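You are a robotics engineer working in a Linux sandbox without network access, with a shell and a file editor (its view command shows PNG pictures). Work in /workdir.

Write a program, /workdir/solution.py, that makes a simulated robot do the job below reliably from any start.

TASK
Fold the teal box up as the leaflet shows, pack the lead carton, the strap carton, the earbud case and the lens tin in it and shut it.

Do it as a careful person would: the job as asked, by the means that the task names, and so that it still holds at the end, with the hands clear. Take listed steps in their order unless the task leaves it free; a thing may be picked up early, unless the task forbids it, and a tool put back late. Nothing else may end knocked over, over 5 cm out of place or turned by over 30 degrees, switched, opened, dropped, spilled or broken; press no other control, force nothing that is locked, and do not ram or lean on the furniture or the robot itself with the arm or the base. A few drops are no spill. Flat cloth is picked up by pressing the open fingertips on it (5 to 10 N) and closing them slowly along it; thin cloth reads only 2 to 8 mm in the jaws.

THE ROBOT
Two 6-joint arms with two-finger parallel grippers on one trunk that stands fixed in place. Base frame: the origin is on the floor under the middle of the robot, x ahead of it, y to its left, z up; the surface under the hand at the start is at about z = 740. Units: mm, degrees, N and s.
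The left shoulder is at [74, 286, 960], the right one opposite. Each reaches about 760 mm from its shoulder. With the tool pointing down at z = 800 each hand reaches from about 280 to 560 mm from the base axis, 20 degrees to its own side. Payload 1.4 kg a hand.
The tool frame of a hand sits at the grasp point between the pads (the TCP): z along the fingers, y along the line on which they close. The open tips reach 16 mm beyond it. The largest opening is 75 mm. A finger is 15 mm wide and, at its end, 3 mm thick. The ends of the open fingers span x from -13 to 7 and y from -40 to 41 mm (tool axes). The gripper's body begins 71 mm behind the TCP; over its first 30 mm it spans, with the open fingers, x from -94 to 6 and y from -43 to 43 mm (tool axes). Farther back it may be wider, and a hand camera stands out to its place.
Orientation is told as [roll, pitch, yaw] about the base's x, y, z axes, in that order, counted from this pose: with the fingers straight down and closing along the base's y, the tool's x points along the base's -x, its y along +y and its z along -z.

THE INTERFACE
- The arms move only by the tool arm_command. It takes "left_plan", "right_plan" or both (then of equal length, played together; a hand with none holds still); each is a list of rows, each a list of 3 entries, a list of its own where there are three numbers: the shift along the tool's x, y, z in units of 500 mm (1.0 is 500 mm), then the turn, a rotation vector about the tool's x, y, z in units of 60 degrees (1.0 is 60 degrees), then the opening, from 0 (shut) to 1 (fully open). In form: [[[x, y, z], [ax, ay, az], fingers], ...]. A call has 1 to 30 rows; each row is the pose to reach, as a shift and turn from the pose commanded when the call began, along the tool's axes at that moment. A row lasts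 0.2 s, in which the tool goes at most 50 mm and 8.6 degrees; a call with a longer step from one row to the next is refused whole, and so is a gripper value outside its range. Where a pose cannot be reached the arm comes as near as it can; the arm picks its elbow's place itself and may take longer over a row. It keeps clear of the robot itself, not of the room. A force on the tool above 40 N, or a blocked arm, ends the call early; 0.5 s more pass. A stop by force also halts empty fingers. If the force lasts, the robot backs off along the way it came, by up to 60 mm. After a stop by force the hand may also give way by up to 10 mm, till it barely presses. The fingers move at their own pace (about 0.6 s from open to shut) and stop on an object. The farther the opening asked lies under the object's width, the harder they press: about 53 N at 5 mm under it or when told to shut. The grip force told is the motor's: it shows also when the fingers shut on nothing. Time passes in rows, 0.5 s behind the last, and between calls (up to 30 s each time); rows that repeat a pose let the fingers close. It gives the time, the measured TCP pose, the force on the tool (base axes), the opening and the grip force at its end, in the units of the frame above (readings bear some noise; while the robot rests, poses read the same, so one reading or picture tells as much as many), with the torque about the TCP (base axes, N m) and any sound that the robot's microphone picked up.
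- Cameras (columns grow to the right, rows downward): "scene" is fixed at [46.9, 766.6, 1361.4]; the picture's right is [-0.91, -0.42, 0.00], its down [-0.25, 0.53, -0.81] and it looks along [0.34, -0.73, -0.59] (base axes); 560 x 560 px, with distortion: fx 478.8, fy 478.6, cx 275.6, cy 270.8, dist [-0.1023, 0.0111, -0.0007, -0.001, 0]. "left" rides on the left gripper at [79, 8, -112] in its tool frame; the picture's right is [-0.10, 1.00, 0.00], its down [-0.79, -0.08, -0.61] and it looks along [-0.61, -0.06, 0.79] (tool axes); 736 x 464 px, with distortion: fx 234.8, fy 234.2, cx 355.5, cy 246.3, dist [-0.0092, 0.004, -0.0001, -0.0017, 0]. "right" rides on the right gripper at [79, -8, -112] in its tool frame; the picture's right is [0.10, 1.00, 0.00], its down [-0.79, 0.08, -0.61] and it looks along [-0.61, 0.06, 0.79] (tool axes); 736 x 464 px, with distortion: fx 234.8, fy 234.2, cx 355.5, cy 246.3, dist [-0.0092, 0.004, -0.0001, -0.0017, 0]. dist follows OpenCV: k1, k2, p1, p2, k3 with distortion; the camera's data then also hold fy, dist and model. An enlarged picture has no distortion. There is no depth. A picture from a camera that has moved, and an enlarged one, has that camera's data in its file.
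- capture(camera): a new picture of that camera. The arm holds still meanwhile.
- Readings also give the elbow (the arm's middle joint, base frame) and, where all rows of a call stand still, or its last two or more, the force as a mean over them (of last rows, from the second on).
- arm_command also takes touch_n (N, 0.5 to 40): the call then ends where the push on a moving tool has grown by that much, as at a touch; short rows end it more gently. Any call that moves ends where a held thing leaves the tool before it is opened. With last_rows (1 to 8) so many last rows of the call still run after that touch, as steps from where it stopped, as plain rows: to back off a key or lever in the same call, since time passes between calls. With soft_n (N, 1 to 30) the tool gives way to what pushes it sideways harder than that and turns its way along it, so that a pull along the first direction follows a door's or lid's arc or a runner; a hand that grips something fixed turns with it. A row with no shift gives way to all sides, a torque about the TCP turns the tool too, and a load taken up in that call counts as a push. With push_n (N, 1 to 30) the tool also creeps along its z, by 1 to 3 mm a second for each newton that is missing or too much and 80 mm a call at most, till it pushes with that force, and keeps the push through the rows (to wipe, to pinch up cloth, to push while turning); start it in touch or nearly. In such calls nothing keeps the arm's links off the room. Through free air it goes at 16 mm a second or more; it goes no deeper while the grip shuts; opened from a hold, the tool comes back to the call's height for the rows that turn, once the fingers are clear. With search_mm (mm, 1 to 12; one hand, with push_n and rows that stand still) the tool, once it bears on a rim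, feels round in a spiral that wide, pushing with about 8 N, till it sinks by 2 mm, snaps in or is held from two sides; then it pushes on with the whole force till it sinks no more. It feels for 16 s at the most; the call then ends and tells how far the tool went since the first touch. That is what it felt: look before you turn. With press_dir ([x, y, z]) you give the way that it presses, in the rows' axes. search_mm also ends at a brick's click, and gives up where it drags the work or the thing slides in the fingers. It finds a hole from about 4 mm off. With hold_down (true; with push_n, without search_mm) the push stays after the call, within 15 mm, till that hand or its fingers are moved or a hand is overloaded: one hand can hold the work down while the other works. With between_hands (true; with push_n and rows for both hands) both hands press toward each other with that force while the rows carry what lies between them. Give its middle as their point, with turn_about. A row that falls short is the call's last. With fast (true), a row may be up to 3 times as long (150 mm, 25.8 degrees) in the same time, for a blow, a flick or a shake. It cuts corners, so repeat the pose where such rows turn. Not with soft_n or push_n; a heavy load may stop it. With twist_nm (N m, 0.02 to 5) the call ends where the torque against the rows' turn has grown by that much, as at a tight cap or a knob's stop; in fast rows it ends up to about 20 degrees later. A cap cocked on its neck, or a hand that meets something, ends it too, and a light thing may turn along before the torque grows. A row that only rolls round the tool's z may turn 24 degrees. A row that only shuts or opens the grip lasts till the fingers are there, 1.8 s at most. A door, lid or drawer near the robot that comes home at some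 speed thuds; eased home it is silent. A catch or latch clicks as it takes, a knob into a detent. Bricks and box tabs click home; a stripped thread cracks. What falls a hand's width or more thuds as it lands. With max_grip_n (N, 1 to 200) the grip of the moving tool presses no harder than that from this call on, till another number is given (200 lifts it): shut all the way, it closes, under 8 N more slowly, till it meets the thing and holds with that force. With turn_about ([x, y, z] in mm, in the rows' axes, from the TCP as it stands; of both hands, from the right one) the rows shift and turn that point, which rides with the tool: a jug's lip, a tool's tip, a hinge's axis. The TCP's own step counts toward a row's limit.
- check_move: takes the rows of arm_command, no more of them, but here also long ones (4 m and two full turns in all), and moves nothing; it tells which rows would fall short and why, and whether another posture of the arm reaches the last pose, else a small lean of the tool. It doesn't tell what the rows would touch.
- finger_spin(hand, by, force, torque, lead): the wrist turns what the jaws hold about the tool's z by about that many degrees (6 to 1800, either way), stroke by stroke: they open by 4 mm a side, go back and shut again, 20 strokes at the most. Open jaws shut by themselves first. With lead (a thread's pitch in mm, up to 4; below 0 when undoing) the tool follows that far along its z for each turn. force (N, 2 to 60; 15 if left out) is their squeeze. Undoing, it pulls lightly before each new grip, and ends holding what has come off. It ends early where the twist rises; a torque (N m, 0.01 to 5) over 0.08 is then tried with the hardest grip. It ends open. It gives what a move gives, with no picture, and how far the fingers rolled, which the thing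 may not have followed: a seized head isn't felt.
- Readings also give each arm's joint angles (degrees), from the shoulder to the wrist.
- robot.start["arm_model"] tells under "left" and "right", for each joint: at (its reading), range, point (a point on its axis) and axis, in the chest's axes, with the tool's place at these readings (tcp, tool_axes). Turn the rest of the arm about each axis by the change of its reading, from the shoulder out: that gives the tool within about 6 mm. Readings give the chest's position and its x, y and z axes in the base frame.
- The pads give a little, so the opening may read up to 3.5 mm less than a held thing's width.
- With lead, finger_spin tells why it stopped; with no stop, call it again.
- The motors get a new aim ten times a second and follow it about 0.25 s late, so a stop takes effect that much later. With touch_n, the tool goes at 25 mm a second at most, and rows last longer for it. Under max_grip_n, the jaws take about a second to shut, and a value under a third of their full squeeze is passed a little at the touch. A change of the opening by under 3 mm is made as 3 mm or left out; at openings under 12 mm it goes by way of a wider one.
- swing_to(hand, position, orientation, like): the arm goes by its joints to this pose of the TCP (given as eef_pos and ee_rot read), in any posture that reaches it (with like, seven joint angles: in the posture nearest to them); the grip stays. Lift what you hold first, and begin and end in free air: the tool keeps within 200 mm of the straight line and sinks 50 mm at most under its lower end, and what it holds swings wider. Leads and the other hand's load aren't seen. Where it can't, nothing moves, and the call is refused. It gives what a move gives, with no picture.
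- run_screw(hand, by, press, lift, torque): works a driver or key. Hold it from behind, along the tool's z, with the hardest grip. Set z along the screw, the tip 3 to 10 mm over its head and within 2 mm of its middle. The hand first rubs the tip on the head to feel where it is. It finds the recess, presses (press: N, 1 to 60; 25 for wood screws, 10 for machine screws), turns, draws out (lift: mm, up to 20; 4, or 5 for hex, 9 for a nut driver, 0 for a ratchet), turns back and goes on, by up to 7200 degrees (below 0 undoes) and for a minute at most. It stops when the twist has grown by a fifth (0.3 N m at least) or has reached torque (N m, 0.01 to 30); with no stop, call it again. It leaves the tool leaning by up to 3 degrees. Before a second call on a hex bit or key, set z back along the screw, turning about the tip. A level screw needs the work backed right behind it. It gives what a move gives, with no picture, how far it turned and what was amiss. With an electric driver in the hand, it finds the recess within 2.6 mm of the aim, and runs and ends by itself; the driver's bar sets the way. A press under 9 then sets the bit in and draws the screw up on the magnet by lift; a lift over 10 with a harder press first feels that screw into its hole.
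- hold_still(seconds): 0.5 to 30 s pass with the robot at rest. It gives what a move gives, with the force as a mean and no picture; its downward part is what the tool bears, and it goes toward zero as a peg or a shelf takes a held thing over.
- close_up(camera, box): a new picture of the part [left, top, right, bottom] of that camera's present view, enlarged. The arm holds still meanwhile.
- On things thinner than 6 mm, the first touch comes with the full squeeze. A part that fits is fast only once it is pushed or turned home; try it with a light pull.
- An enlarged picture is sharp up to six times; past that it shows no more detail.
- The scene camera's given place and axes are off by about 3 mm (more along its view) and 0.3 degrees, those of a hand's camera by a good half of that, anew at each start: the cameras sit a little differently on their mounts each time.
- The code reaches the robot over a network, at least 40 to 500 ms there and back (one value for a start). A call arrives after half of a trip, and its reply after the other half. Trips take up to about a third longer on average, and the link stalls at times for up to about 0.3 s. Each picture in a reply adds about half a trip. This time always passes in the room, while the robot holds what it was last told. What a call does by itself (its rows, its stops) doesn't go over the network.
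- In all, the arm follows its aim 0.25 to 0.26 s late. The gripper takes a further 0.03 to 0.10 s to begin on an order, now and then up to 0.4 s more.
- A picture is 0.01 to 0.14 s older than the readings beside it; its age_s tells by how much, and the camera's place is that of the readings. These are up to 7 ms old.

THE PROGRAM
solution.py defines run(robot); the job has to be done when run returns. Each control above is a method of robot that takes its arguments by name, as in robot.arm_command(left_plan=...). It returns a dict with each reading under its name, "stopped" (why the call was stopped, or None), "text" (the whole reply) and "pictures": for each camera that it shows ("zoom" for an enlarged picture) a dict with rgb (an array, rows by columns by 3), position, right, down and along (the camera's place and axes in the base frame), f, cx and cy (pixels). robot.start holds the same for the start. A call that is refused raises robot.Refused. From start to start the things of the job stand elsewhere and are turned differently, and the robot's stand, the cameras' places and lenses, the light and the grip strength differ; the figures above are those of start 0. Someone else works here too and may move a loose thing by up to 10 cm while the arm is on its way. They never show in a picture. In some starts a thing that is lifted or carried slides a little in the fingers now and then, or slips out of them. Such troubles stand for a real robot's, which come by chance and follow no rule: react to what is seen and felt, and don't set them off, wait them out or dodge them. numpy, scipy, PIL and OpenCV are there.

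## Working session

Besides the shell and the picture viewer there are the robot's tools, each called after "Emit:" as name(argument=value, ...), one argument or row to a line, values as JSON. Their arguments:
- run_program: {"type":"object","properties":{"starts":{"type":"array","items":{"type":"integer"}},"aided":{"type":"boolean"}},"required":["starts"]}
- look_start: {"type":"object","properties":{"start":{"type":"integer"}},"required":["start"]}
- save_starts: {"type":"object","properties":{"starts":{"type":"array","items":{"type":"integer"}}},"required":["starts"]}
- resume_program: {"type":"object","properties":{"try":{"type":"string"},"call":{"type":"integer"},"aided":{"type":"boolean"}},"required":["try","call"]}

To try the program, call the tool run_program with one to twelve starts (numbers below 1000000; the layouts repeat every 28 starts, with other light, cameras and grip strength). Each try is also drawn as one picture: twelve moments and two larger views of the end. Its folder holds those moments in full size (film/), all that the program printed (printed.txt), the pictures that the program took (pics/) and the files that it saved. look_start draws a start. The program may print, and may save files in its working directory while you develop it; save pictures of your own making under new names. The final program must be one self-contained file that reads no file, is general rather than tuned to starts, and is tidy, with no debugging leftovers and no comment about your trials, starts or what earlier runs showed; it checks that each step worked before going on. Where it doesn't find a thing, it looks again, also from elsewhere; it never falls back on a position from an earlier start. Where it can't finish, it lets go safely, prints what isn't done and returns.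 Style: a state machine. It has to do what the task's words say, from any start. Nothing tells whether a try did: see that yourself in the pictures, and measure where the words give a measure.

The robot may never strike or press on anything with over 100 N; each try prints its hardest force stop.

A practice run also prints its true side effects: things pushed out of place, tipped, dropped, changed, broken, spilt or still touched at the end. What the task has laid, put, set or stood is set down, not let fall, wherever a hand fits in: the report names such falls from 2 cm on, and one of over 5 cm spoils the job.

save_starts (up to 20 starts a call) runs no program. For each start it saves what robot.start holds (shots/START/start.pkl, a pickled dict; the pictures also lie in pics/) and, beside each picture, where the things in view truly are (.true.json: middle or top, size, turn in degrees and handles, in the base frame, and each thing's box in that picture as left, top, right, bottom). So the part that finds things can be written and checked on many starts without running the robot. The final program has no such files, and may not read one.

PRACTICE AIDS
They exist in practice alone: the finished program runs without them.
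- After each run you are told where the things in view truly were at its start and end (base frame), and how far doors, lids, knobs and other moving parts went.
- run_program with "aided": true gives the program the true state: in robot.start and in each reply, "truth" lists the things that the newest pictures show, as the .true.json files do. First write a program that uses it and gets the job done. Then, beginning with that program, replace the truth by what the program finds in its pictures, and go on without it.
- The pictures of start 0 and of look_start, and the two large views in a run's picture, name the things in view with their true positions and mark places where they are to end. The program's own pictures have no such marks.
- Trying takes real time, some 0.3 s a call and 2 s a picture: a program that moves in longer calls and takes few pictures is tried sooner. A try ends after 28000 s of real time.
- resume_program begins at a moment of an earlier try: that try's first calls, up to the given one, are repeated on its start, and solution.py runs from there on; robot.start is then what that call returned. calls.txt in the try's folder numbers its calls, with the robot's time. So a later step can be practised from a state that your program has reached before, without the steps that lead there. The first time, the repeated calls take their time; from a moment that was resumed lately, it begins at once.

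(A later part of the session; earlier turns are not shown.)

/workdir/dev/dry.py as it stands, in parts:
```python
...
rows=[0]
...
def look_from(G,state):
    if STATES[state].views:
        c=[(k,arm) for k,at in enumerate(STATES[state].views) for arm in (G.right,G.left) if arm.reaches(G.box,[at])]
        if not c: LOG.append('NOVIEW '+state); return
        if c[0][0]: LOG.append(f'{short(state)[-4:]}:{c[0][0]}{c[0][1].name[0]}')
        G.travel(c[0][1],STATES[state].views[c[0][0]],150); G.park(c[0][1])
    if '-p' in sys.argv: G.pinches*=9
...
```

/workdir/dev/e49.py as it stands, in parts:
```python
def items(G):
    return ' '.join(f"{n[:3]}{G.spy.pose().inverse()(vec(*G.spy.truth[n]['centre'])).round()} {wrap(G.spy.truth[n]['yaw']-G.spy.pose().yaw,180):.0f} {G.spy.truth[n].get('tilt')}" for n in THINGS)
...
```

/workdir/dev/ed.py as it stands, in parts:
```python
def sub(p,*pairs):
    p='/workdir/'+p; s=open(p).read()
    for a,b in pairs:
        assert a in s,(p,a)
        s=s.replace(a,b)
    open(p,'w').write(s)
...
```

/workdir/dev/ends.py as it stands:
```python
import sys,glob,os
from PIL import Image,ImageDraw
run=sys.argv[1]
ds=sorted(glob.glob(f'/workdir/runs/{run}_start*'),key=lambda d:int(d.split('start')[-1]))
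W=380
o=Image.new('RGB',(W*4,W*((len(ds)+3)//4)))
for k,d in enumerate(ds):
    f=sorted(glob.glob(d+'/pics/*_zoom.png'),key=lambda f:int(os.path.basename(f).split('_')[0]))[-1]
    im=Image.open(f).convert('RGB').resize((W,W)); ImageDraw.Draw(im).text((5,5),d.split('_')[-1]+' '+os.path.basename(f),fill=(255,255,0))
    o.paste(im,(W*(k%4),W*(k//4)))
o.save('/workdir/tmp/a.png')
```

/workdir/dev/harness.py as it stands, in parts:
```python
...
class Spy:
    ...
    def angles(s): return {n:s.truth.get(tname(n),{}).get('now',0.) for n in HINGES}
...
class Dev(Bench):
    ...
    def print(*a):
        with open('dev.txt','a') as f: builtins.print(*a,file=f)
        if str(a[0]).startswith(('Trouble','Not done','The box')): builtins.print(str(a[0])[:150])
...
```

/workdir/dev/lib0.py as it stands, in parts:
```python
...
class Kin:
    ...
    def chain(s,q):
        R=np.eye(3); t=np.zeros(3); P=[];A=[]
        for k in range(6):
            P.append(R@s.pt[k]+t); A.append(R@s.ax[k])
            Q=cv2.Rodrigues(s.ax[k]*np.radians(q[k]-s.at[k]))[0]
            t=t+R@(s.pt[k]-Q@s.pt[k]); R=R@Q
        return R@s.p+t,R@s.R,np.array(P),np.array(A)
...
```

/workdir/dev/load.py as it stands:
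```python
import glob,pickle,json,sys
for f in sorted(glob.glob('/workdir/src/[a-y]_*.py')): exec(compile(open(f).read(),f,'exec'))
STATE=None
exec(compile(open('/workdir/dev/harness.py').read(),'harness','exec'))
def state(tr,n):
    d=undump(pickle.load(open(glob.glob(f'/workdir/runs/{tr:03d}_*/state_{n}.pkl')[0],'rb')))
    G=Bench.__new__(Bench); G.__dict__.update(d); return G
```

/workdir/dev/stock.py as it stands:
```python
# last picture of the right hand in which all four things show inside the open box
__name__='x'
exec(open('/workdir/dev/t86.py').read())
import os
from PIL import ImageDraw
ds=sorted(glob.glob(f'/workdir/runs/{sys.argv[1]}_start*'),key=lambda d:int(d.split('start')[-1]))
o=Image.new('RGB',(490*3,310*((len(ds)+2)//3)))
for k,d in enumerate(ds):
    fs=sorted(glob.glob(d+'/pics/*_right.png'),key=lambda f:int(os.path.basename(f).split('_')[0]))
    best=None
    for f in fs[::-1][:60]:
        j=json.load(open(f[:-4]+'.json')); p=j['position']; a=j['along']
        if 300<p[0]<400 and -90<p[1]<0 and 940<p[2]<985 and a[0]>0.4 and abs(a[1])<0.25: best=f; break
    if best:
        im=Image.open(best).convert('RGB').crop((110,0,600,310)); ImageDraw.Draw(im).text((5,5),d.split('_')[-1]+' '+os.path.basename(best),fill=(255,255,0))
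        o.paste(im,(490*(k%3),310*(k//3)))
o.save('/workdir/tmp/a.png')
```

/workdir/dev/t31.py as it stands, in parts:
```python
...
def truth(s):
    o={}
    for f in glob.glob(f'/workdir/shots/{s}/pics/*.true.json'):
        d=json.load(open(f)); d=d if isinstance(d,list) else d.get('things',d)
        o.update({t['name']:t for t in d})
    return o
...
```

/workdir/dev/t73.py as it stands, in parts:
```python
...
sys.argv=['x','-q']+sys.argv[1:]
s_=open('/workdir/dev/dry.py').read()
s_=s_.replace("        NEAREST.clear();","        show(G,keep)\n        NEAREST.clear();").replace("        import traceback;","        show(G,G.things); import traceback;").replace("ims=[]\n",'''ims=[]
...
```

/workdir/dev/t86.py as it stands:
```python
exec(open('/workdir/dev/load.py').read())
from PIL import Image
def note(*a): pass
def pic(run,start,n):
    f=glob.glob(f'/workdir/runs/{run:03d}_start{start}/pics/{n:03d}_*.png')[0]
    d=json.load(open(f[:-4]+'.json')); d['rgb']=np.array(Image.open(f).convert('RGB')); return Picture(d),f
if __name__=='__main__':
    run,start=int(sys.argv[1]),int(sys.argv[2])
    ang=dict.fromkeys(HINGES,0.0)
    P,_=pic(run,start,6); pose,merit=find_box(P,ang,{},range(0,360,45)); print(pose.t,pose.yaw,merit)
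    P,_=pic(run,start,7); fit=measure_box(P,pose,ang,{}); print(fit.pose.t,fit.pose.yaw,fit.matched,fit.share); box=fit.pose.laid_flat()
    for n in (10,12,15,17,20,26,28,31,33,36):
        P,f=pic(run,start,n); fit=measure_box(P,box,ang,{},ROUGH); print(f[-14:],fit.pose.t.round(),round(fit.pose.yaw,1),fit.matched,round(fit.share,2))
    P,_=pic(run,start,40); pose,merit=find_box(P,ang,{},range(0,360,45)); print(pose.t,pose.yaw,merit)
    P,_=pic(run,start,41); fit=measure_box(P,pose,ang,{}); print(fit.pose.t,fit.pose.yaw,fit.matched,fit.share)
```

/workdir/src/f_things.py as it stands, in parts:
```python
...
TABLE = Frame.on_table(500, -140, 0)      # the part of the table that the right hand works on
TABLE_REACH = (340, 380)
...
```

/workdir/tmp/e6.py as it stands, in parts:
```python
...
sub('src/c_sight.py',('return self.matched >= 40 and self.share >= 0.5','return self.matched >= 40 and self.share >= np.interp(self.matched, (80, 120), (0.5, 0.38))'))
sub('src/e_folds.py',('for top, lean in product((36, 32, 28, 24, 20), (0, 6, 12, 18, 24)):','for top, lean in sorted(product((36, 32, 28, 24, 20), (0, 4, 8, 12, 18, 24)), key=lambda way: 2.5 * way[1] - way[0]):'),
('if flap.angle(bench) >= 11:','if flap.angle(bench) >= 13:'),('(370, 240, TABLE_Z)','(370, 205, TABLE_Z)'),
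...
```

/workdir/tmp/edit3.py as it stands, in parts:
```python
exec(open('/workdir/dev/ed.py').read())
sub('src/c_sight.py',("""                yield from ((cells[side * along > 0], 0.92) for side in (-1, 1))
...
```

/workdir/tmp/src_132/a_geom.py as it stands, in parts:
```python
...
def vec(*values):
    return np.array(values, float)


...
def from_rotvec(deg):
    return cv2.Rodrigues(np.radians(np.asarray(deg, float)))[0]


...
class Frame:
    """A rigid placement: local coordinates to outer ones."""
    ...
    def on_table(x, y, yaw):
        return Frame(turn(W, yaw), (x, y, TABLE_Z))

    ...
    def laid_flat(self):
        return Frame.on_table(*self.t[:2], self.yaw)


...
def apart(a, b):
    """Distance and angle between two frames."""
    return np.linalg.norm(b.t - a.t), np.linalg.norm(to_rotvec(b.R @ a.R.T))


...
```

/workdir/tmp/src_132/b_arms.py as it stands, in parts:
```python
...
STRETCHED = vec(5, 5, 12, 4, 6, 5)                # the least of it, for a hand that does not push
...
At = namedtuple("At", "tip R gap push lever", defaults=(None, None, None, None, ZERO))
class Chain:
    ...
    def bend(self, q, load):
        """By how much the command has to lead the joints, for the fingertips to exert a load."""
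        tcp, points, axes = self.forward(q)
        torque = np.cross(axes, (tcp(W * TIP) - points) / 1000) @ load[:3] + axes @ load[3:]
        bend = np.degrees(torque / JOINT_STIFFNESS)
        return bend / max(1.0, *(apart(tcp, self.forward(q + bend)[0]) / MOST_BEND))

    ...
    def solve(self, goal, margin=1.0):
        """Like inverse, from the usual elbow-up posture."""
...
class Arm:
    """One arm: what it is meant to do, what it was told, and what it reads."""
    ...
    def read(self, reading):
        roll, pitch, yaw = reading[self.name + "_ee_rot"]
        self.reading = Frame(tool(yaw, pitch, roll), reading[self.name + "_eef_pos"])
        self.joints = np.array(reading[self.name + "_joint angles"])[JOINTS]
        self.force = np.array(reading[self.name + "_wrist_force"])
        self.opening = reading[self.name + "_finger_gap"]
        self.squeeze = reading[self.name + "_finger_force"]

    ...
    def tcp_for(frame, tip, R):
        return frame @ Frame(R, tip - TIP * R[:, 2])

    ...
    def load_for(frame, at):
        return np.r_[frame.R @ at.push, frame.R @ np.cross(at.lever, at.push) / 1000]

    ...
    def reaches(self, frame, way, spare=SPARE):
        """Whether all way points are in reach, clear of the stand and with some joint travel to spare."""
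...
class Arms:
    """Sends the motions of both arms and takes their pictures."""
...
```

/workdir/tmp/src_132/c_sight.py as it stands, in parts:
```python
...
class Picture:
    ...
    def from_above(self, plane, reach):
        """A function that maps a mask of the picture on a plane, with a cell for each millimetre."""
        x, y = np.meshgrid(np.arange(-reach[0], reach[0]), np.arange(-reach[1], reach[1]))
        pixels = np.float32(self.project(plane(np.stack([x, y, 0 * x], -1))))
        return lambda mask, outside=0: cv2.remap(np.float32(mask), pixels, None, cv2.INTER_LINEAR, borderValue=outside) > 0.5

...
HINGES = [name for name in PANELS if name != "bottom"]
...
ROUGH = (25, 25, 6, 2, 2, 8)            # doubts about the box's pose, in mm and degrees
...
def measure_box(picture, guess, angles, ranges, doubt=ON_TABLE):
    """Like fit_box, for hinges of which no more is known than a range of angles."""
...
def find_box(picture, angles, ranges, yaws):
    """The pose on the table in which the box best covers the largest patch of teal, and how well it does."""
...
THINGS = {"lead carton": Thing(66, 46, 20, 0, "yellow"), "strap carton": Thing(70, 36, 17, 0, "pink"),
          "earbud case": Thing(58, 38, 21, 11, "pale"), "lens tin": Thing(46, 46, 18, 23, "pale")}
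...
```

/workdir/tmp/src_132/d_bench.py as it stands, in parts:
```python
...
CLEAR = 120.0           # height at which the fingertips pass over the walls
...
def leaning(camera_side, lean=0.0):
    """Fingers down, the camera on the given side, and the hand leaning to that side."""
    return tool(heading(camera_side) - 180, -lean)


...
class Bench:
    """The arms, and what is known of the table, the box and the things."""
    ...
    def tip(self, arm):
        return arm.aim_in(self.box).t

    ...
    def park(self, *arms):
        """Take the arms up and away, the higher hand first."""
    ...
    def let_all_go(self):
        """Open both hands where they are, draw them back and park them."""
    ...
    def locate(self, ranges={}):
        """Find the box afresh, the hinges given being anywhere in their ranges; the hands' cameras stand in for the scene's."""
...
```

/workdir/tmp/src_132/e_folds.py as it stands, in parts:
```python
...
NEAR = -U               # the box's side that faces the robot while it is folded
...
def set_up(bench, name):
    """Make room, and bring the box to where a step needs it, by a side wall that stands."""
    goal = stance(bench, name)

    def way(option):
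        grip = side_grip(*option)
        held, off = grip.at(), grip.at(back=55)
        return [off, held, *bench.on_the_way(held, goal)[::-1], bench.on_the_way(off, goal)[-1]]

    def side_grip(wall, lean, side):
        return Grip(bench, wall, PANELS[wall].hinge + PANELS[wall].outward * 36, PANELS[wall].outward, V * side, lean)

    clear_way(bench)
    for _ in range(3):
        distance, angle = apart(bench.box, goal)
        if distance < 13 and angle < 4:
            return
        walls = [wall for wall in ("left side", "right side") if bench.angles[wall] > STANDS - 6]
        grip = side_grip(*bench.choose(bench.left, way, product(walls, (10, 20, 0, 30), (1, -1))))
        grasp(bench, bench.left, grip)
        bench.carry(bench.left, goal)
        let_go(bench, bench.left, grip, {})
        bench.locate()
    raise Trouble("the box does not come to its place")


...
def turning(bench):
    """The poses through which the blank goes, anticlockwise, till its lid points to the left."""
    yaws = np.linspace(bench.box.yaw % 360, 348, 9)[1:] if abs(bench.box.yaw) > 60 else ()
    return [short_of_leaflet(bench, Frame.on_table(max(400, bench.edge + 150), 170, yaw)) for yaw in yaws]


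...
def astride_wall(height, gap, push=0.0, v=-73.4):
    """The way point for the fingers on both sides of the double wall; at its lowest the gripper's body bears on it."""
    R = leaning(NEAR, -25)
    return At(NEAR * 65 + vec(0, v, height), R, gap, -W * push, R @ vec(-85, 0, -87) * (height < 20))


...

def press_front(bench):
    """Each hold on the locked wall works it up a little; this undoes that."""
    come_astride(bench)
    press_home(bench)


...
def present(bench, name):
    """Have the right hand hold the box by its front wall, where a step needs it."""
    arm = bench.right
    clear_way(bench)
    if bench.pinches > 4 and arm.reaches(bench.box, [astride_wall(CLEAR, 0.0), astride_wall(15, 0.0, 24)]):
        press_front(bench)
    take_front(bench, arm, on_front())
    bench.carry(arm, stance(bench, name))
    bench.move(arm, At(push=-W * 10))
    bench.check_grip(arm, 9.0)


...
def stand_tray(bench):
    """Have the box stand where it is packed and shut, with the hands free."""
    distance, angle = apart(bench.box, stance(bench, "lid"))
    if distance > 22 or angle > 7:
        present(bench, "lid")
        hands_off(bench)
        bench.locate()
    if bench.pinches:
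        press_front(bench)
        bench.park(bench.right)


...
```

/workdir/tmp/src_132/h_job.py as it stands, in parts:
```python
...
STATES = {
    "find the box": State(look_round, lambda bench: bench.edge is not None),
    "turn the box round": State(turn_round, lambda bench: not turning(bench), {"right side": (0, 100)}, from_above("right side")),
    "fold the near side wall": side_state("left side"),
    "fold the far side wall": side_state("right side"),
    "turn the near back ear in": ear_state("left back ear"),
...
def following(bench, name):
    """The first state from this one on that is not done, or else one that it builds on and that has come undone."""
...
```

View /workdir/runs/132_start128/film.png

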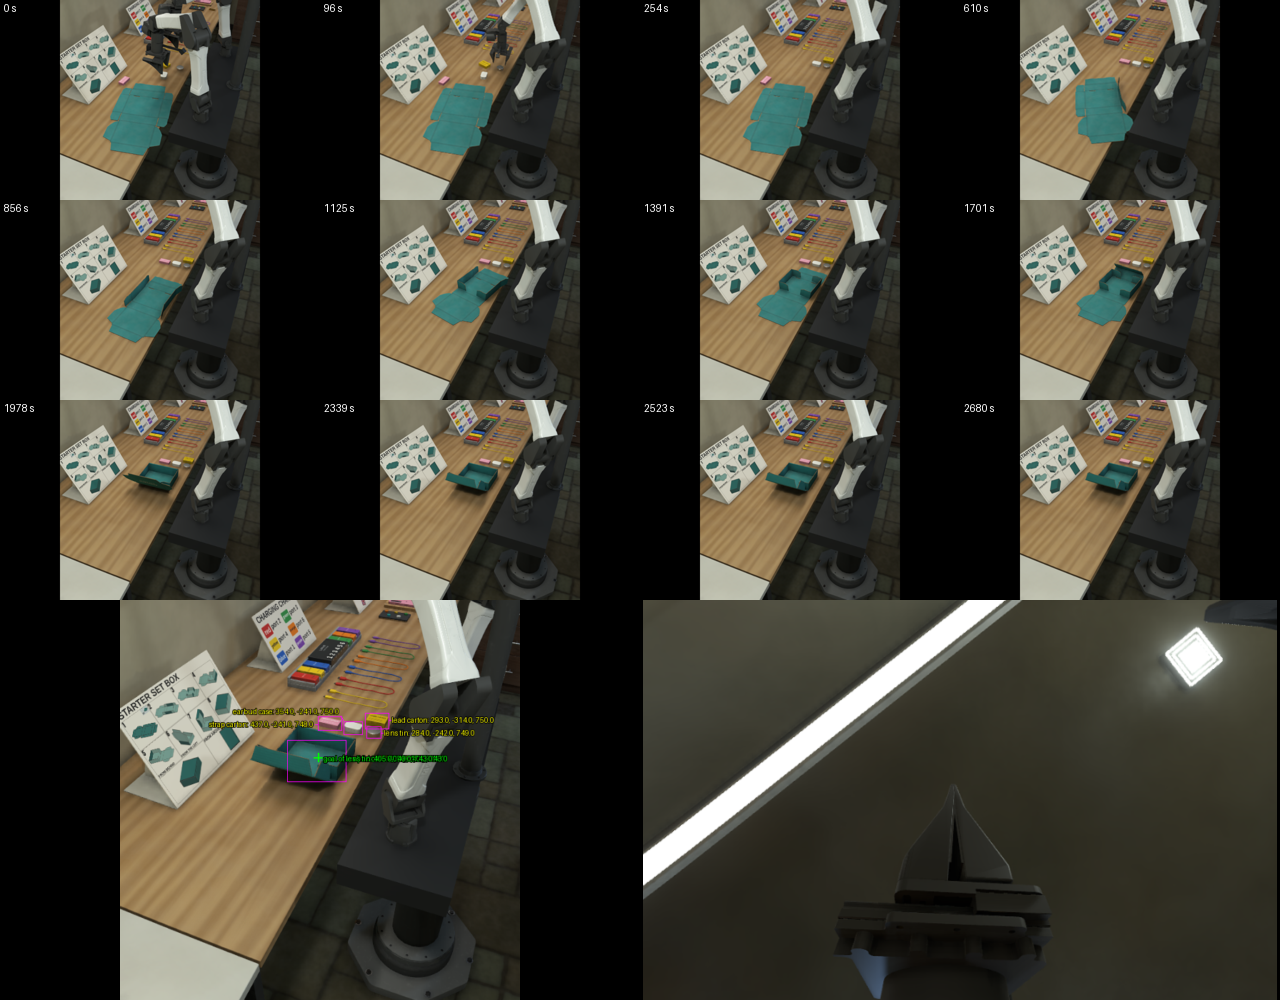

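```bash
cd /workdir && cat dev/dry.py; cat dev/dryall.sh; grep -h calibrated runs/*/dev.txt | tail -40 | cut -c1-170
```

```text
"""kinematic dry run: the arms go where they aim, things follow; python3 dev/dry.py start..."""
import os,sys
starts=[int(a) for a in sys.argv[1:] if a.isdigit()]; QUIET='-q' in sys.argv
__name__='x'; exec(open('/workdir/dev/t31.py').read())
if QUIET:
    def note(*a): pass
rows=[0]
def call(self,control,**a):
    rows[0]+=max([len(v)*.2+.7 for k,v in a.items() if k.endswith('_plan')]+[a.get('seconds',0)])
    for arm in (self.left,self.right):
        arm.joints=arm.aim; arm.reading=arm.chain.forward(arm.aim)[0]; arm.opening=max(arm.gap,8.0 if state.startswith('lock') else 2.0); arm.force=-arm.load[:3]
    self.clicks+=.2
    return {'stopped':None,'text':''}
def balls(arm,q):
    tcp,p,_=arm.chain.forward(q); segs=[(p[2],p[3],35),(p[3],tcp(vec(0,0,-100)),35),(tcp(vec(0,0,-70)),tcp.t,15),(tcp(vec(0,0,-112)),tcp(vec(79,0,-112)),20),(tcp(vec(0,0,-85)),tcp(vec(-70,0,-85)),30)]
    return np.array([(*(a+(b-a)*s),r) for a,b,r in segs for s in np.linspace(0,1,4)]),np.hypot(*(p[5]-p[0])[:2])
_play=Arms.play; NEAREST={}
def play(self,steps,**o):
    if '-c' in sys.argv:
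      n=max(map(len,steps.values()))
      for k in list(range(0,n,3))+[n-1]:
        (a,r1),(b,r2)=(balls(arm,steps[arm][min(k,len(steps[arm])-1)][0] if arm in steps else arm.aim) for arm in (self.left,self.right))
        d=(np.linalg.norm(a[:,None,:3]-b[None,:,:3],axis=2)-a[:,None,3]-b[None,:,3]).min()
        if d<35 or min(r1,r2)<70:
            key=(state,'/'.join(f.name for f in __import__('traceback').extract_stack()[-5:-1])); NEAREST[key]=min(NEAREST.get(key,(999,)),(round(d),round(min(r1,r2))))
    _play(self,steps,**o)
Arms.play=play
Arms.call=call; Arms.picture=lambda s,*a:None
Bench.check_grip=staticmethod(lambda *a:None)
Bench.look=lambda s,*a,**k:None
Bench.calibrate=lambda s:None
def _loc(s,*a,**k):
    if hasattr(s,'on'): s.box=Frame(s.box.R,s.box.t+.7*(s.box(s.tip(s.left))-s.on)*(1,1,0)); del s.on
    s.park(s.left,s.right)
Bench.locate=_loc
Bench.examine=lambda s,r,v:look_at(s,v)
def look_at(G,views):
    G.locate(); at,arm=next((at,arm) for at in views for arm in (G.right,G.left) if arm.reaches(G.box,[at])); G.travel(arm,at,150); G.park(arm)
_vf=Bench.view_from
def _view(s,*a): LOG.append('VIEW'); return _vf(s,*a)
Bench.view_from=_view
_po=Bench.press_on
def _press(s,arm,at,f):
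    r=_po(s,arm,at,f)
    if sys._getframe(1).f_code.co_name=='slide': s.on=s.box(s.tip(arm))
    return r
Bench.press_on=_press
def survey(b):
    b.park(b.left,b.right); b.things={k:v for k,v in b.things.items() if k not in b.packed}; return [b.scene]
def sight(*a): pass
_pick=pick_up
def pick_up(b,arm,name,bearing,lean):
    LOG.append(f'{name[:4]}{lean}')
    try: _pick(b,arm,name,bearing,lean)
    except Trouble as t:
        if 'properly' not in str(t): raise
        b.arms.move(WORLD,{arm:[astride(b.things[name],bearing,lean,35)]})
def take_stock(b):
    b.travel(b.right, b.drawn_in(b.right, At(vec(0, 0, 100), leaning(NEAR, 5), OPEN)), 100)
    b.packed={k for k,p in b.things.items() if (np.abs(b.box.inverse()(p.t))<(85,65,9)).all()}|b.packed
_rake=rake; _note=note
def rake(b,p,name):
    global note
    got=[]; note=lambda *a:got.append(a)
    try: _rake(b,p,name)
    finally: note=_note
    for a in got:
        if a[0]=='rake' and a[1]==name: b.things[name]=Frame(t=a[4]*(.4 if a[3][1] else 1))@b.things[name]; LOG.append(f'RAKE-{name[:4]}{a[2]}{a[3]}{a[4][:2].round()}')
def free_table(b,picture,name):
    shift=vec(*TABLE_REACH,0)-TABLE.t; free=FREE.copy()
    for o in card_outlines(b.angles): free[filled(free.shape,(b.box(o)+shift)[:,:2])]=0
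    for key,pose in b.things.items():
        if key!=name: free[filled(free.shape,hull_of(pose(THINGS[key].outline*1.1)+shift))]=0
    return free
_free=open('/workdir/src/f_things.py').read(); _g=dict(globals()); exec(_free,_g)
_tuck=tuck_flap
def tuck_flap(b,t): _tuck(b,t); return True
def look_from(G,state):
    if STATES[state].views:
        c=[(k,arm) for k,at in enumerate(STATES[state].views) for arm in (G.right,G.left) if arm.reaches(G.box,[at])]
        if not c: LOG.append('NOVIEW '+state); return
        if c[0][0]: LOG.append(f'{short(state)[-4:]}:{c[0][0]}{c[0][1].name[0]}')
        G.travel(c[0][1],STATES[state].views[c[0][0]],150); G.park(c[0][1])
    if '-p' in sys.argv: G.pinches*=9
ims=[]
for s in starts:
    class Fake: start=pickle.load(open(f'/workdir/shots/{s}/start.pkl','rb')); Refused=KeyError
    T=truth(s); G=Bench(Fake); b=T['teal box']; G.box=Frame.on_table(*b['centre'][:2],b['yaw']); rows[0]=0; LOG=[]
    G.things={n:Frame.on_table(*T[n]['centre'][:2],T[n]['yaw']) for n in THINGS}
    G.edge=135; FREE=_g['free_table'](G,[G.scene],None); G.edge=None; shift=vec(*TABLE_REACH,0)-TABLE.t
    for pose in G.things.values(): cv2.circle(FREE,tuple((pose.t+shift)[:2].astype(int)),46,1,-1)
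    FREE|=cv2.dilate(np.uint8(G.scene.from_above(TABLE,TABLE_REACH)(G.scene.teal>.25)),np.ones((15,15)))
    ys=[t['centre'][1] for n,t in T.items() if 'plug' in n or n=='yellow lead']; lim=max(ys+[-520])+(20 if any(n=='yellow lead' for n in T) else 70)
    FREE[int(lim+shift[1]):,:int(600+shift[0])]=1; FREE[:int(lim+shift[1])]=0
    state='find the box'; tries=Counter()
    try:
        while state:
            STATES[state].action(G); G.locate(); look_from(G,state); tries[state]+=1
            if tries[state]>3: raise Trouble('again and again')
            if state=='turn the box round': G.angles['right side']=55
            if state=='find the box': FREE[:,:max(0,int(G.edge+shift[0]))]=0
            if state=='fold the near side wall': keep=dict(G.things)
            if not QUIET: print('==',state,round(rows[0]))
            state=following(G,state)
        for k,v in NEAREST.items(): print('   ',k,v)
        NEAREST.clear(); print(s,'ok edge',G.edge,round(lim),round(rows[0]),*LOG)
    except Trouble as t:
        import traceback; print(s,'edge',G.edge,'FAIL',state,t,[f'{f.name}' for f in traceback.extract_tb(t.__traceback__)][1:-1],*LOG)
(python3 dev/dry.py -q 0 1 2 3 4 5 6 7 8 9 10 11 12 13 > tmp/d1.txt 2>&1 & python3 dev/dry.py -q 14 15 16 17 18 19 20 21 22 23 24 25 26 27 > tmp/d2.txt 2>&1; wait; cat tmp/d1.txt tmp/d2.txt | sed 's/lead8 stra8 earb8 lens14/./')
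     calibrated 10 [  0.9  -0.6   1.9   2.5   2.5  -1.8   0.2  -0.3   1.3   2.4  -1.4  -1.2 -15.7   0.1   0.1] 1.9
     calibrated 10 [ 0.8  0.1 -0.4 -1.   2.3  3.3  0.3 -0.8  0.8 -1.7  0.6 -1.7 14.2  1.8  0.3] 1.3
     calibrated 10 [ -0.1  -0.1   1.2   0.3   0.4   1.2   0.5  -0.2   0.2   1.5   0.8  -2.2 -13.8   5.    0.4] 1.5
     calibrated 10 [-2.3 -0.3  1.2  2.  -2.  -2.5  2.1 -0.7  1.  -2.7  0.2  0.4 -7.4  6.5  1.2] 1.3
     calibrated 10 [ -1.9   0.3   1.2   1.4   0.5  -0.5   2.1  -1.    1.6  -3.5  -0.2  -0.7 -11.7   2.3   1.8] 1.8
     calibrated 10 [-0.4  0.1 -0.  -0.2 -0.7 -3.1  0.2 -0.6  0.6 -1.2 -0.   4.6  6.4 -8.5  0.3] 1.5
     calibrated 10 [  1.   -0.4   1.6   2.5   2.4  -1.8   0.   -0.5   1.6   2.3  -1.3  -1.3 -14.7  -1.1  -0. ] 1.9
     calibrated 10 [-0.5 -0.8  2.1 -1.2 -1.3  3.7 -0.5 -0.5  0.5 -0.2 -1.4 -1.  -1.7 -9.   0.2] 1.8
     calibrated 10 [ 1.2  0.   0.  -2.   2.4 -3.8 -0.7 -0.4  0.3  0.3 -0.5  1.5 10.  -8.2 -0.5] 1.5
     calibrated 10 [ 0.9  0.2 -0.5 -0.9  2.2  3.2  0.3 -0.7  0.7 -1.8  0.6 -1.7 14.5  1.7  0.3] 1.4
     calibrated 9 [  1.4  -0.4   1.4   0.1   0.7  -1.3  -1.5   0.2   0.6   3.9  -1.8   0.3 -10.6  -2.8  -1.3] 1.5
     calibrated 8 [-0.3 -0.   1.6  2.1  0.4 -1.   1.5  0.5 -0.2  2.8  1.2 -1.2 -9.3 -2.7  0.3] 1.7
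     calibrated 9 [-1.4  0.1 -0.2 -2.8  0.1  1.4  1.6  0.6 -1.4 -4.   0.2  2.6 11.  12.   1.8] 1.4
     calibrated 10 [-1.  -0.4  1.9  0.4  0.7 -0.3  0.9 -0.4  0.3  0.4 -1.2 -0.7 -3.2 -2.   1. ] 1.9
     calibrated 10 [  1.2  -0.2   1.4  -0.2  -0.8   1.   -1.8  -0.9   2.4   2.4  -0.9   1.9 -13.4 -16.7  -1.3] 1.4
     calibrated 10 [-0.5 -0.8  1.5 -1.4 -0.9  1.4 -0.1 -0.2  0.1 -0.8 -1.6 -0.4  5.3  1.1  0.4] 1.5
     calibrated 9 [  1.6  -0.5   1.4   0.3   0.6  -1.3  -2.    0.1   0.6   4.3  -1.6  -0.  -13.4 -11.1  -1.4] 1.3
     calibrated 9 [-1.2  0.3 -0.1 -2.8  0.   1.3  1.2  0.2 -1.  -3.7  0.1  2.4 10.7  1.4  1.1] 1.2
     calibrated 10 [  1.9  -0.3   1.   -0.9  -0.6   1.7  -1.6  -1.2   2.5   1.8   0.9   0.2  -9.9 -15.6  -2.1] 1.5
     calibrated 10 [ -0.7  -0.4   1.9   1.6  -1.1  -0.7   0.5  -0.5   1.2   1.3  -0.3  -0.2 -12.8  -6.    0.2] 1.8
     calibrated 10 [  1.1  -0.1   0.3  -1.8  -0.6  -0.9  -0.6  -0.6   0.9   0.4   0.8  -1.5   5.1 -19.   -1.2] 1.4
     calibrated 10 [  1.4   0.1   0.8   0.1  -0.9   0.9  -2.3  -1.1   2.8   2.1  -0.9   1.7 -11.8 -18.5  -1.8] 1.2
     calibrated 10 [-0.9 -0.7  2.1 -1.4 -1.4  3.7 -0.5 -0.4  1.1 -0.6 -1.5 -1.4 -2.1 -7.2  0.4] 1.6
     calibrated 10 [-1.6 -0.2  1.2  1.5 -1.4 -2.9  0.4 -0.7  1.2 -0.5 -2.   1.6 -4.1  5.6  1. ] 1.3
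     calibrated 8 [  1.4  -0.2   0.9   0.8  -0.3  -1.1  -0.4  -0.3   1.3   3.3   2.8   2.7  -7.6 -11.9  -1.3] 1.6
     calibrated 10 [  3.   -0.3   0.1  -5.   -0.6   0.4  -3.4   0.    0.3   2.5  -0.5  -2.6  15.5 -29.   -3. ] 1.6
     calibrated 10 [-0.6 -0.1  0.8 -1.1 -1.2 -0.4 -0.  -0.7  0.8 -1.  -0.3 -2.7  3.4 -2.3  0.1] 1.5
     calibrated 10 [ -0.2  -0.2   1.7   1.1  -0.5   1.9  -0.8  -0.4   1.3   2.7  -1.3   1.5 -12.8  -6.1  -0.6] 1.5
     calibrated 10 [-0.2 -0.1  0.8  0.8 -1.1  0.2  0.6 -0.1 -0.   2.9  2.9 -1.6 -8.2 -4.  -0.4] 1.8
     calibrated 10 [ 1.5  0.1  0.2 -2.1  2.6 -3.4 -0.7 -0.6  0.9 -0.1 -0.4  1.9  6.3 -5.3 -0.8] 1.7
     calibrated 10 [-2.4 -0.4  1.3  1.9 -2.  -2.5  2.  -0.7  1.  -2.6  0.2  0.4 -7.8  6.5  1.3] 1.4
     calibrated 9 [  0.7   0.2   1.    2.5   0.5  -0.5   0.9  -0.7   2.    1.8   1.3  -1.6 -21.1 -11.2  -0.5] 2.2
     calibrated 10 [  1.5   0.1   0.8  -2.1  -0.3   0.5  -2.   -0.8   1.9   1.3  -0.9   1.5  -3.8 -13.8  -1.7] 1.5
     calibrated 10 [ -1.8   0.3   1.3   1.3   0.5  -0.5   2.1  -1.1   1.7  -3.5  -0.1  -0.7 -11.8   2.    1.7] 1.9
     calibrated 10 [ -1.2  -0.3   1.6   2.1  -2.3   3.3   0.6  -0.7   1.2   1.8   0.9  -1.8 -19.9  -4.8   0.2] 1.5
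     calibrated 10 [  1.1   0.2  -0.1  -1.7  -0.7  -1.   -0.7  -0.5   0.7   0.5   0.8  -1.5   6.3 -19.3  -1.3] 1.3
     calibrated 10 [ 0.8  0.  -0.2 -1.   2.2  3.3  0.3 -0.8  0.7 -1.7  0.5 -1.7 14.   2.   0.4] 1.4
     calibrated 10 [ -0.1  -0.1   1.2   0.3   0.4   1.1   0.6  -0.1   0.1   1.5   0.8  -2.2 -13.5   5.4   0.4] 1.5
     calibrated 8 [  1.5  -0.2   0.9   0.8  -0.3  -1.1  -0.4  -0.4   1.3   3.5   2.7   2.7  -8.  -11.9  -1.3] 1.6
     calibrated 9 [-1.   0.4 -0.8 -2.3  0.2  1.5  0.7  0.1 -1.  -3.6 -0.   1.9 10.5  3.8  0.8] 1.3
```

```bash
cd /workdir && python3 - <<'EOF'
s=open('/workdir/dev/dry.py').read()
head=s[:s.index('ims=[]')]
head=head.replace("starts=[int(a) for a in sys.argv[1:] if a.isdigit()]; QUIET='-q' in sys.argv","QUIET=True; FIRST,LAST=int(sys.argv[1]),int(sys.argv[2]); K=float(sys.argv[3]); THINGS_TOO='-t' in sys.argv")
body='''
import traceback
_settle=Arms.settle
_carry=Bench.carry
def carry(s,arm,goal):
    _carry(s,arm,goal); s.drift=True
Bench.carry=carry
def _loc(s,*a,**k):
    if hasattr(s,'on'): s.box=Frame(s.box.R,s.box.t+.7*(s.box(s.tip(s.left))-s.on)*(1,1,0)); del s.on
    s.park(s.left,s.right)
    d=rng.normal(size=3)*K*(vec(6,6,1.7) if getattr(s,'drift',0) else vec(2,2,.6)); s.drift=False
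    s.box=s.box.laid_flat(); s.box=Frame.on_table(s.box.t[0]+d[0],s.box.t[1]+d[1],s.box.yaw+d[2])
Bench.locate=_loc
def _look(s,*a,**k):
    b=s.box.laid_flat(); s.box=b@Frame(from_rotvec(rng.normal(size=3)*.5*K),rng.normal(size=3)*2*K)
Bench.look=_look
Arms.short_rows=staticmethod(lambda poses:[{arm:own[-1] for arm,own in poses.items()}])
if not THINGS_TOO:
    def clear_way(b): pass
    def pack_one(b): b.packed=set(THINGS)
for seed in range(FIRST,LAST):
    rng=np.random.default_rng(seed); s=seed%28
    class Fake: start=pickle.load(open(f'/workdir/shots/{s}/start.pkl','rb')); Refused=KeyError
    T=truth(s); G=Bench(Fake); b=T['teal box']; G.box=Frame.on_table(*b['centre'][:2],b['yaw']); rows[0]=0; LOG=[]
    for arm in (G.left,G.right): arm.chain.offsets=vec(0,-.3,1,0,0,0)+rng.normal(size=6)*vec(1.5,.45,.9,2.3,1.4,2.1)*K
    G.things={n:Frame.on_table(*T[n]['centre'][:2],T[n]['yaw']) for n in THINGS} if THINGS_TOO else {}
    if THINGS_TOO:
        G.edge=135; FREE=_g['free_table'](G,[G.scene],None); G.edge=None; shift=vec(*TABLE_REACH,0)-TABLE.t
        for pose in G.things.values(): cv2.circle(FREE,tuple((pose.t+shift)[:2].astype(int)),46,1,-1)
        FREE|=cv2.dilate(np.uint8(G.scene.from_above(TABLE,TABLE_REACH)(G.scene.teal>.25)),np.ones((15,15)))
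        ys=[t['centre'][1] for n,t in T.items() if 'plug' in n or n=='yellow lead']; lim=max(ys+[-520])+(20 if any(n=='yellow lead' for n in T) else 70)
        FREE[int(lim+shift[1]):,:int(600+shift[0])]=1; FREE[:int(lim+shift[1])]=0
    state='find the box'; tries=Counter(); fails=Counter()
    while state and tries[state]<8:
        tries[state]+=1
        try: STATES[state].action(G)
        except Trouble as t:
            fails[state,'/'.join(f.name for f in traceback.extract_tb(t.__traceback__)[1:] if f.name not in ('<lambda>','<dictcomp>')),re.sub(r'\\[.*','',str(t))]+=1; G.let_all_go()
        try: G.locate(); look_from(G,state)
        except Trouble as t: fails[state,'examine',str(t)]+=1; G.let_all_go()
        if state=='turn the box round' and not turning(G): G.angles['right side']=55
        if state=='find the box':
            G.edge+=rng.normal()*5
            if THINGS_TOO: FREE[:,:max(0,int(G.edge+shift[0]))]=0
        state=following(G,state)
    print(seed,s,round(G.edge),'FAIL' if state else 'ok',*[f'{k}x{v}' for k,v in fails.items()],(G.left.chain.offsets.round(1),G.right.chain.offsets.round(1),G.box.t.round(),round(G.box.yaw)) if state else '',flush=True)
'''
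open('/workdir/dev/mc.py','w').write(head+body)
EOF
time (python3 dev/mc.py 0 14 1.4 > tmp/d1.txt 2>&1 & python3 dev/mc.py 14 28 1.4 > tmp/d2.txt 2>&1; wait); cat tmp/d1.txt tmp/d2.txt
```

```text
0 0 252 FAIL ('turn the near back ear in', 'fold_ear/set_up', 'the box does not come to its place')x2 ('turn the near front ear in', 'fold_ear/set_up', 'the box does not come to its place')x1 ('pack the things', 'pack/stand_tray/press_front/come_astride/travel/move/move/along', 'the right hand cannot reach ')x8 (array([ 0.3, -0.4,  1.8,  0.3, -1. ,  1.1]), array([ 2.7,  0.3,  0.1, -4.1, -1.2,  0.1]), array([435., -36., 740.]), 1)
1 1 240 ok 
2 2 266 ok ('pack the things', 'pack/stand_tray/press_front/press_home/move/move/along', 'the right hand cannot reach ')x1 ('pack the things', 'pack/stand_tray/press_front/come_astride/travel/move/move/along', 'the right hand cannot reach ')x3 
3 3 252 ok 
4 4 289 ok 
5 5 243 ok ('turn the near front ear in', 'fold_ear/set_up', 'the box does not come to its place')x1 
6 6 353 ok 
7 7 238 ok 
8 8 296 ok 
9 9 294 ok 
10 10 301 ok 
11 11 293 FAIL ('pack the things', 'pack/stand_tray/press_front/come_astride/travel/move/move/along', 'the right hand cannot reach ')x8 (array([ 0.1,  0.6,  2.5, -1.6, -0.6, -1.6]), array([ 1.2, -0.3,  1.9, -5.9,  3.1, -0.3]), array([417., -48., 740.]), 4)
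12 12 256 ok ('lock the front wall', 'lock_front/set_up', 'the box does not come to its place')x1 
13 13 255 ok 
14 14 340 ok ('fold the front wall', 'raise_front/set_up', 'the box does not come to its place')x1 
15 15 310 ok ('turn the near front ear in', 'fold_ear/set_up', 'the box does not come to its place')x1 
16 16 234 ok 
17 17 299 ok 
18 18 154 ok 
19 19 283 ok 
20 20 202 ok 
21 21 191 ok 
22 22 241 ok ('turn the near front ear in', 'fold_ear/set_up', 'the box does not come to its place')x1 ('pack the things', 'pack/stand_tray/press_front/come_astride/travel/move/move/along', 'the right hand cannot reach ')x3 
23 23 276 ok 
24 24 152 ok ('turn the near back ear in', 'fold_ear/set_up', 'the box does not come to its place')x1 
25 25 344 ok ('turn the far back ear in', 'fold_ear/set_up', 'the box does not come to its place')x1 ('turn the far front ear in', 'fold_ear/set_up', 'the box does not come to its place')x1 ('crease the back wall', 'crease_back/set_up', 'the box does not come to its place')x1 
26 26 181 ok 
27 27 249 ok ('turn the near front ear in', 'fold_ear/set_up', 'the box does not come to its place')x1 ('fold the front wall', 'raise_front/set_up', 'the box does not come to its place')x1 
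real	3m19.494s
user	6m24.526s
sys	0m1.726s
```

```bash
cd /workdir && cat > dev/t89.py <<'EOF'
exec(open('/workdir/dev/load.py').read())
class Fake: start=pickle.load(open('/workdir/shots/16/start.pkl','rb')); Refused=KeyError
G=Bench(Fake); c=G.right.chain; print(c.low,c.high)
c.low=c.low-30; c.high=c.high+30
for x,y,yaw in ((380,14,-7),(402,10,-7),(400,-40,0),(420,-40,0),(440,-40,0),(420,-60,0),(420,-20,0),(420,-40,7),(420,-40,-7)):
    box=Frame.on_table(x,y,yaw); out=[]
    for h,lean in ((120,-25),(90,-25),(26,-25),(15,-25),(90,-15),(120,-15)):
        at=astride_wall(h,0.0,24*(h<20)); R=leaning(NEAR,lean)
        q,m=c.solve(Arm.tcp_for(box,at.tip,R)); b=c.bend(q,Arm.load_for(box,at))
        out.append(f'{h}/{lean}: {q[2]:.0f} {q[3]:.0f}'+(f'({b[3]:+.0f})' if h<20 else ''))
    print((x,y,yaw),' | '.join(out))
EOF
python3 dev/t89.py
```

```text
[-148.  -88.   30.  -88.    2. -118.] [173. 118. 175.  88. 178. 118.]
(380, 14, -7) 120/-25: 72 81 | 90/-25: 75 76 | 26/-25: 78 66 | 15/-25: 78 64(-3) | 90/-15: 85 66 | 120/-15: 82 71
(402, 10, -7) 120/-25: 63 85 | 90/-25: 67 80 | 26/-25: 70 70 | 15/-25: 71 69(-4) | 90/-15: 79 69 | 120/-15: 75 74
(400, -40, 0) 120/-25: 69 85 | 90/-25: 72 80 | 26/-25: 75 70 | 15/-25: 76 69(-4) | 90/-15: 85 68 | 120/-15: 81 74
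(420, -40, 0) 120/-25: 60 90 | 90/-25: 63 84 | 26/-25: 67 75 | 15/-25: 67 73(-4) | 90/-15: 78 71 | 120/-15: 74 77
(440, -40, 0) 120/-25: 48 95 | 90/-25: 53 90 | 26/-25: 57 80 | 15/-25: 57 78(-4) | 90/-15: 70 75 | 120/-15: 66 80
(420, -60, 0) 120/-25: 64 88 | 90/-25: 67 83 | 26/-25: 71 73 | 15/-25: 71 72(-4) | 90/-15: 81 70 | 120/-15: 77 76
(420, -20, 0) 120/-25: 55 91 | 90/-25: 59 86 | 26/-25: 63 76 | 15/-25: 63 75(-4) | 90/-15: 74 72 | 120/-15: 70 78
(420, -40, 7) 120/-25: 53 94 | 90/-25: 57 88 | 26/-25: 61 79 | 15/-25: 61 77(-4) | 90/-15: 73 74 | 120/-15: 70 79
(420, -40, -7) 120/-25: 66 86 | 90/-25: 69 80 | 26/-25: 73 70 | 15/-25: 73 69(-4) | 90/-15: 82 68 | 120/-15: 78 74
```

```bash
cd /workdir && python3 - <<'EOF'
exec(open('/workdir/dev/ed.py').read())
sub('src/e_folds.py',
("""    R = leaning(NEAR, -25)
    return At(NEAR * 65""","""    R = leaning(NEAR, np.interp(height, (26, 90), (-25, -15)))
    return At(NEAR * 65"""),
("""def press_front(bench):
""","""def can_press_front(bench):
    return bench.right.reaches(bench.box, [astride_wall(90, 0.0), astride_wall(26, 0.0), astride_wall(15, 0.0, 24)], STRETCHED)


def press_front(bench):
"""),
("""    if bench.pinches > 4 and arm.reaches(bench.box, [astride_wall(CLEAR, 0.0), astride_wall(15, 0.0, 24)]):
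""","""    if bench.pinches > 4 and can_press_front(bench):
"""),
("""    if distance > 22 or angle > 7:
""","""    if distance > 22 or angle > 7 or (bench.pinches and not can_press_front(bench)):
"""))
EOF
grep -n swing_to runs/132_start123/calls.txt | tr '\n' ';'; echo; ls runs/132_start123/pics | grep png | sort -n | awk -F_ '$1>150 && $1<520' | tr '\n' ' '; cat dev/t74.py
```

```text
146:146 295.7 s swing_to;151:151 307.8 s swing_to;304:304 765.0 s swing_to;307:307 767.9 s swing_to;
159_left.png 163_left.png 182_scene.png 183_zoom.png 187_left.png 190_zoom.png 193_left.png 209_left.png 213_left.png 229_left.png 232_scene.png 233_zoom.png 237_left.png 239_zoom.png 243_left.png 253_scene.png 254_zoom.png 258_left.png 273_left.png 277_left.png 289_left.png 292_scene.png 293_zoom.png 296_left.png 299_zoom.png 303_left.png 313_scene.png 314_zoom.png 317_left.png 327_scene.png 328_zoom.png 331_left.png 341_scene.png 342_zoom.png 349_scene.png 350_zoom.png 353_left.png 355_zoom.png 356_scene.png 357_zoom.png 361_left.png 365_right.png 373_left.png 387_scene.png 388_zoom.png 391_left.png 393_zoom.png 396_left.png 407_scene.png 408_zoom.png 409_scene.png 410_zoom.png 413_left.png 417_right.png 424_left.png 439_scene.png 440_zoom.png 443_left.png 445_zoom.png 448_left.png 458_scene.png 459_zoom.png 460_scene.png 461_zoom.png 464_right.png 468_left.png 474_right.png 487_right.png 500_scene.png 501_zoom.png 504_right.png 506_zoom.png 509_left.png 519_scene.png """python3 dev/t74.py run:start:pic ... : sightings in pictures"""
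exec(open('/workdir/dev/load.py').read())
import os
def pic(run,start,name):
    p=glob.glob(f'/workdir/runs/{int(run):03d}_start{start}/pics/{name}_*.png')[0]
    j=json.load(open(p[:-4]+'.json')); j['rgb']=cv2.imread(p)[...,::-1].copy()
    return Picture(j)
if __name__=='__main__':
  ims=[]
  for a in sys.argv[1:]:
    P=pic(*a.split(':')); im=P.rgb[...,::-1].copy()
    seen=sorted(((s.likeness,name,s.pose) for name in THINGS for s in sightings(P,name,TABLE,TABLE_REACH)),key=lambda e:-e[0])
    print(a,[f'{n[:4]} {l:.2f} {p.t[0]:.0f},{p.t[1]:.0f}' for l,n,p in seen if l>.55])
    note=lambda *a:None
    for n,(_,p,_) in recognise([s for name in THINGS for s in sightings(P,name,TABLE,TABLE_REACH)]).items():
        q=P.project(p(THINGS[n].outline+W*THINGS[n].height)); cv2.polylines(im,[np.int32(q)],True,(0,0,255),1); cv2.putText(im,n[:4],tuple(np.int32(q[0])),0,.4,(0,0,255))
    cv2.putText(im,a,(4,16),0,.55,(0,255,255),2); ims.append(cv2.resize(im,(int(im.shape[1]*520/im.shape[0]),520)))
  rows=[[]]
  for im in ims:
    if sum(i.shape[1] for i in rows[-1])+im.shape[1]>1660: rows.append([])
    rows[-1].append(im)
  rows=[np.hstack(r) for r in rows]; W_=max(r.shape[1] for r in rows)
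  cv2.imwrite('/workdir/tmp/a.png',np.vstack([np.pad(r,((0,0),(0,W_-r.shape[1]),(0,0))) for r in rows]))
```

```bash
cd /workdir && cat > dev/t90.py <<'EOF'
__name__='x'
exec(open('/workdir/dev/t86.py').read())
run,start=132,123
ang=dict.fromkeys(HINGES,0.0); ang.update({'left side':88,'right side':88}); ang.update({n:-12 for n in HINGES if n.endswith('ear')})
for n in (292,313,327,341,349,356):
    P,_=pic(run,start,n); pose,m=find_box(P,ang,{},(-35,0,35))
    P,_=pic(run,start,n+1); fit=measure_box(P,pose,ang,{}); print(n,fit.pose.t.round(),round(fit.pose.yaw,1),round(fit.share,2))
    if n in (292,313,327):
        P,f=pic(run,start,{292:303,313:317,327:331}[n]); h=measure_box(P,fit.pose.laid_flat(),ang,{},ROUGH); print('    hand (uncorrected)',h.pose.t.round(),round(h.pose.yaw,1),round(h.share,2))
EOF
python3 dev/t90.py; python3 dev/t86.py 132 123 2>&1 | tail -13
```

```text
292 [380. 149. 741.] 30.8 0.99
    hand (uncorrected) [356. 165. 733.] 34.8 0.8
313 [378. 121. 742.] -5.4 0.81
    hand (uncorrected) [359. 140. 733.] -1.1 0.86
327 [382. 121. 742.] -4.6 0.82
    hand (uncorrected) [362. 141. 734.] -0.3 0.89
341 [382. 123. 743.] -4.2 0.82
349 [382. 123. 743.] -4.2 0.81
356 [382. 123. 743.] -4.2 0.81
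[512.6 211.7 740. ] -18.0 0.9758064516129032
Traceback (most recent call last):
  File "/workdir/dev/t86.py", line 11, in <module>
    P,_=pic(run,start,7); fit=measure_box(P,pose,ang,{}); print(fit.pose.t,fit.pose.yaw,fit.matched,fit.share); box=fit.pose.laid_flat()
        ~~~^^^^^^^^^^^^^
  File "/workdir/dev/t86.py", line 5, in pic
    f=glob.glob(f'/workdir/runs/{run:03d}_start{start}/pics/{n:03d}_*.png')[0]
      ~~~~~~~~~~~~~~~~~~~~~~~~~~~~~~~~~~~~~~~~~~~~~~~~~~~~~~~~~~~~~~~~~~~~~^^^
IndexError: list index out of range
```

```bash
cd /workdir && python3 - <<'EOF'
exec(open('/workdir/dev/ed.py').read())
sub('src/e_folds.py',
("""    for _ in range(3):
        distance, angle = apart(bench.box, goal)
        if distance < 13 and angle < 4:
            return
""","""    for slack in (1.0, 1.0, 1.4, 1.8):      # the scene's camera and the hand's may differ by more than the least slack
        distance, angle = apart(bench.box, goal)
        if distance < 13 * slack and angle < 4 * slack:
            return
"""))
EOF
(python3 dev/mc.py 0 56 1.4 > tmp/d1.txt 2>&1 &) ; (python3 dev/mc.py 56 112 1.4 > tmp/d2.txt 2>&1 &); python3 dev/ends.py 132; cp tmp/a.png tmp/b.png; python3 dev/stock.py 132; for s in 120 124 128; do grep -n swing_to runs/132_start$s/calls.txt | head -6 | tr '\n' ';'; echo; done
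```

```text
66:66 150.1 s swing_to;68:68 152.1 s swing_to;170:170 431.9 s swing_to;174:174 442.9 s swing_to;
442:442 1299.2 s swing_to;444:444 1301.2 s swing_to;539:539 1590.3 s swing_to;543:543 1601.8 s swing_to;
618:618 1689.7 s swing_to;622:622 1700.7 s swing_to;806:806 2335.9 s swing_to;809:809 2339.2 s swing_to;819:819 2382.0 s swing_to;822:822 2385.3 s swing_to;
```

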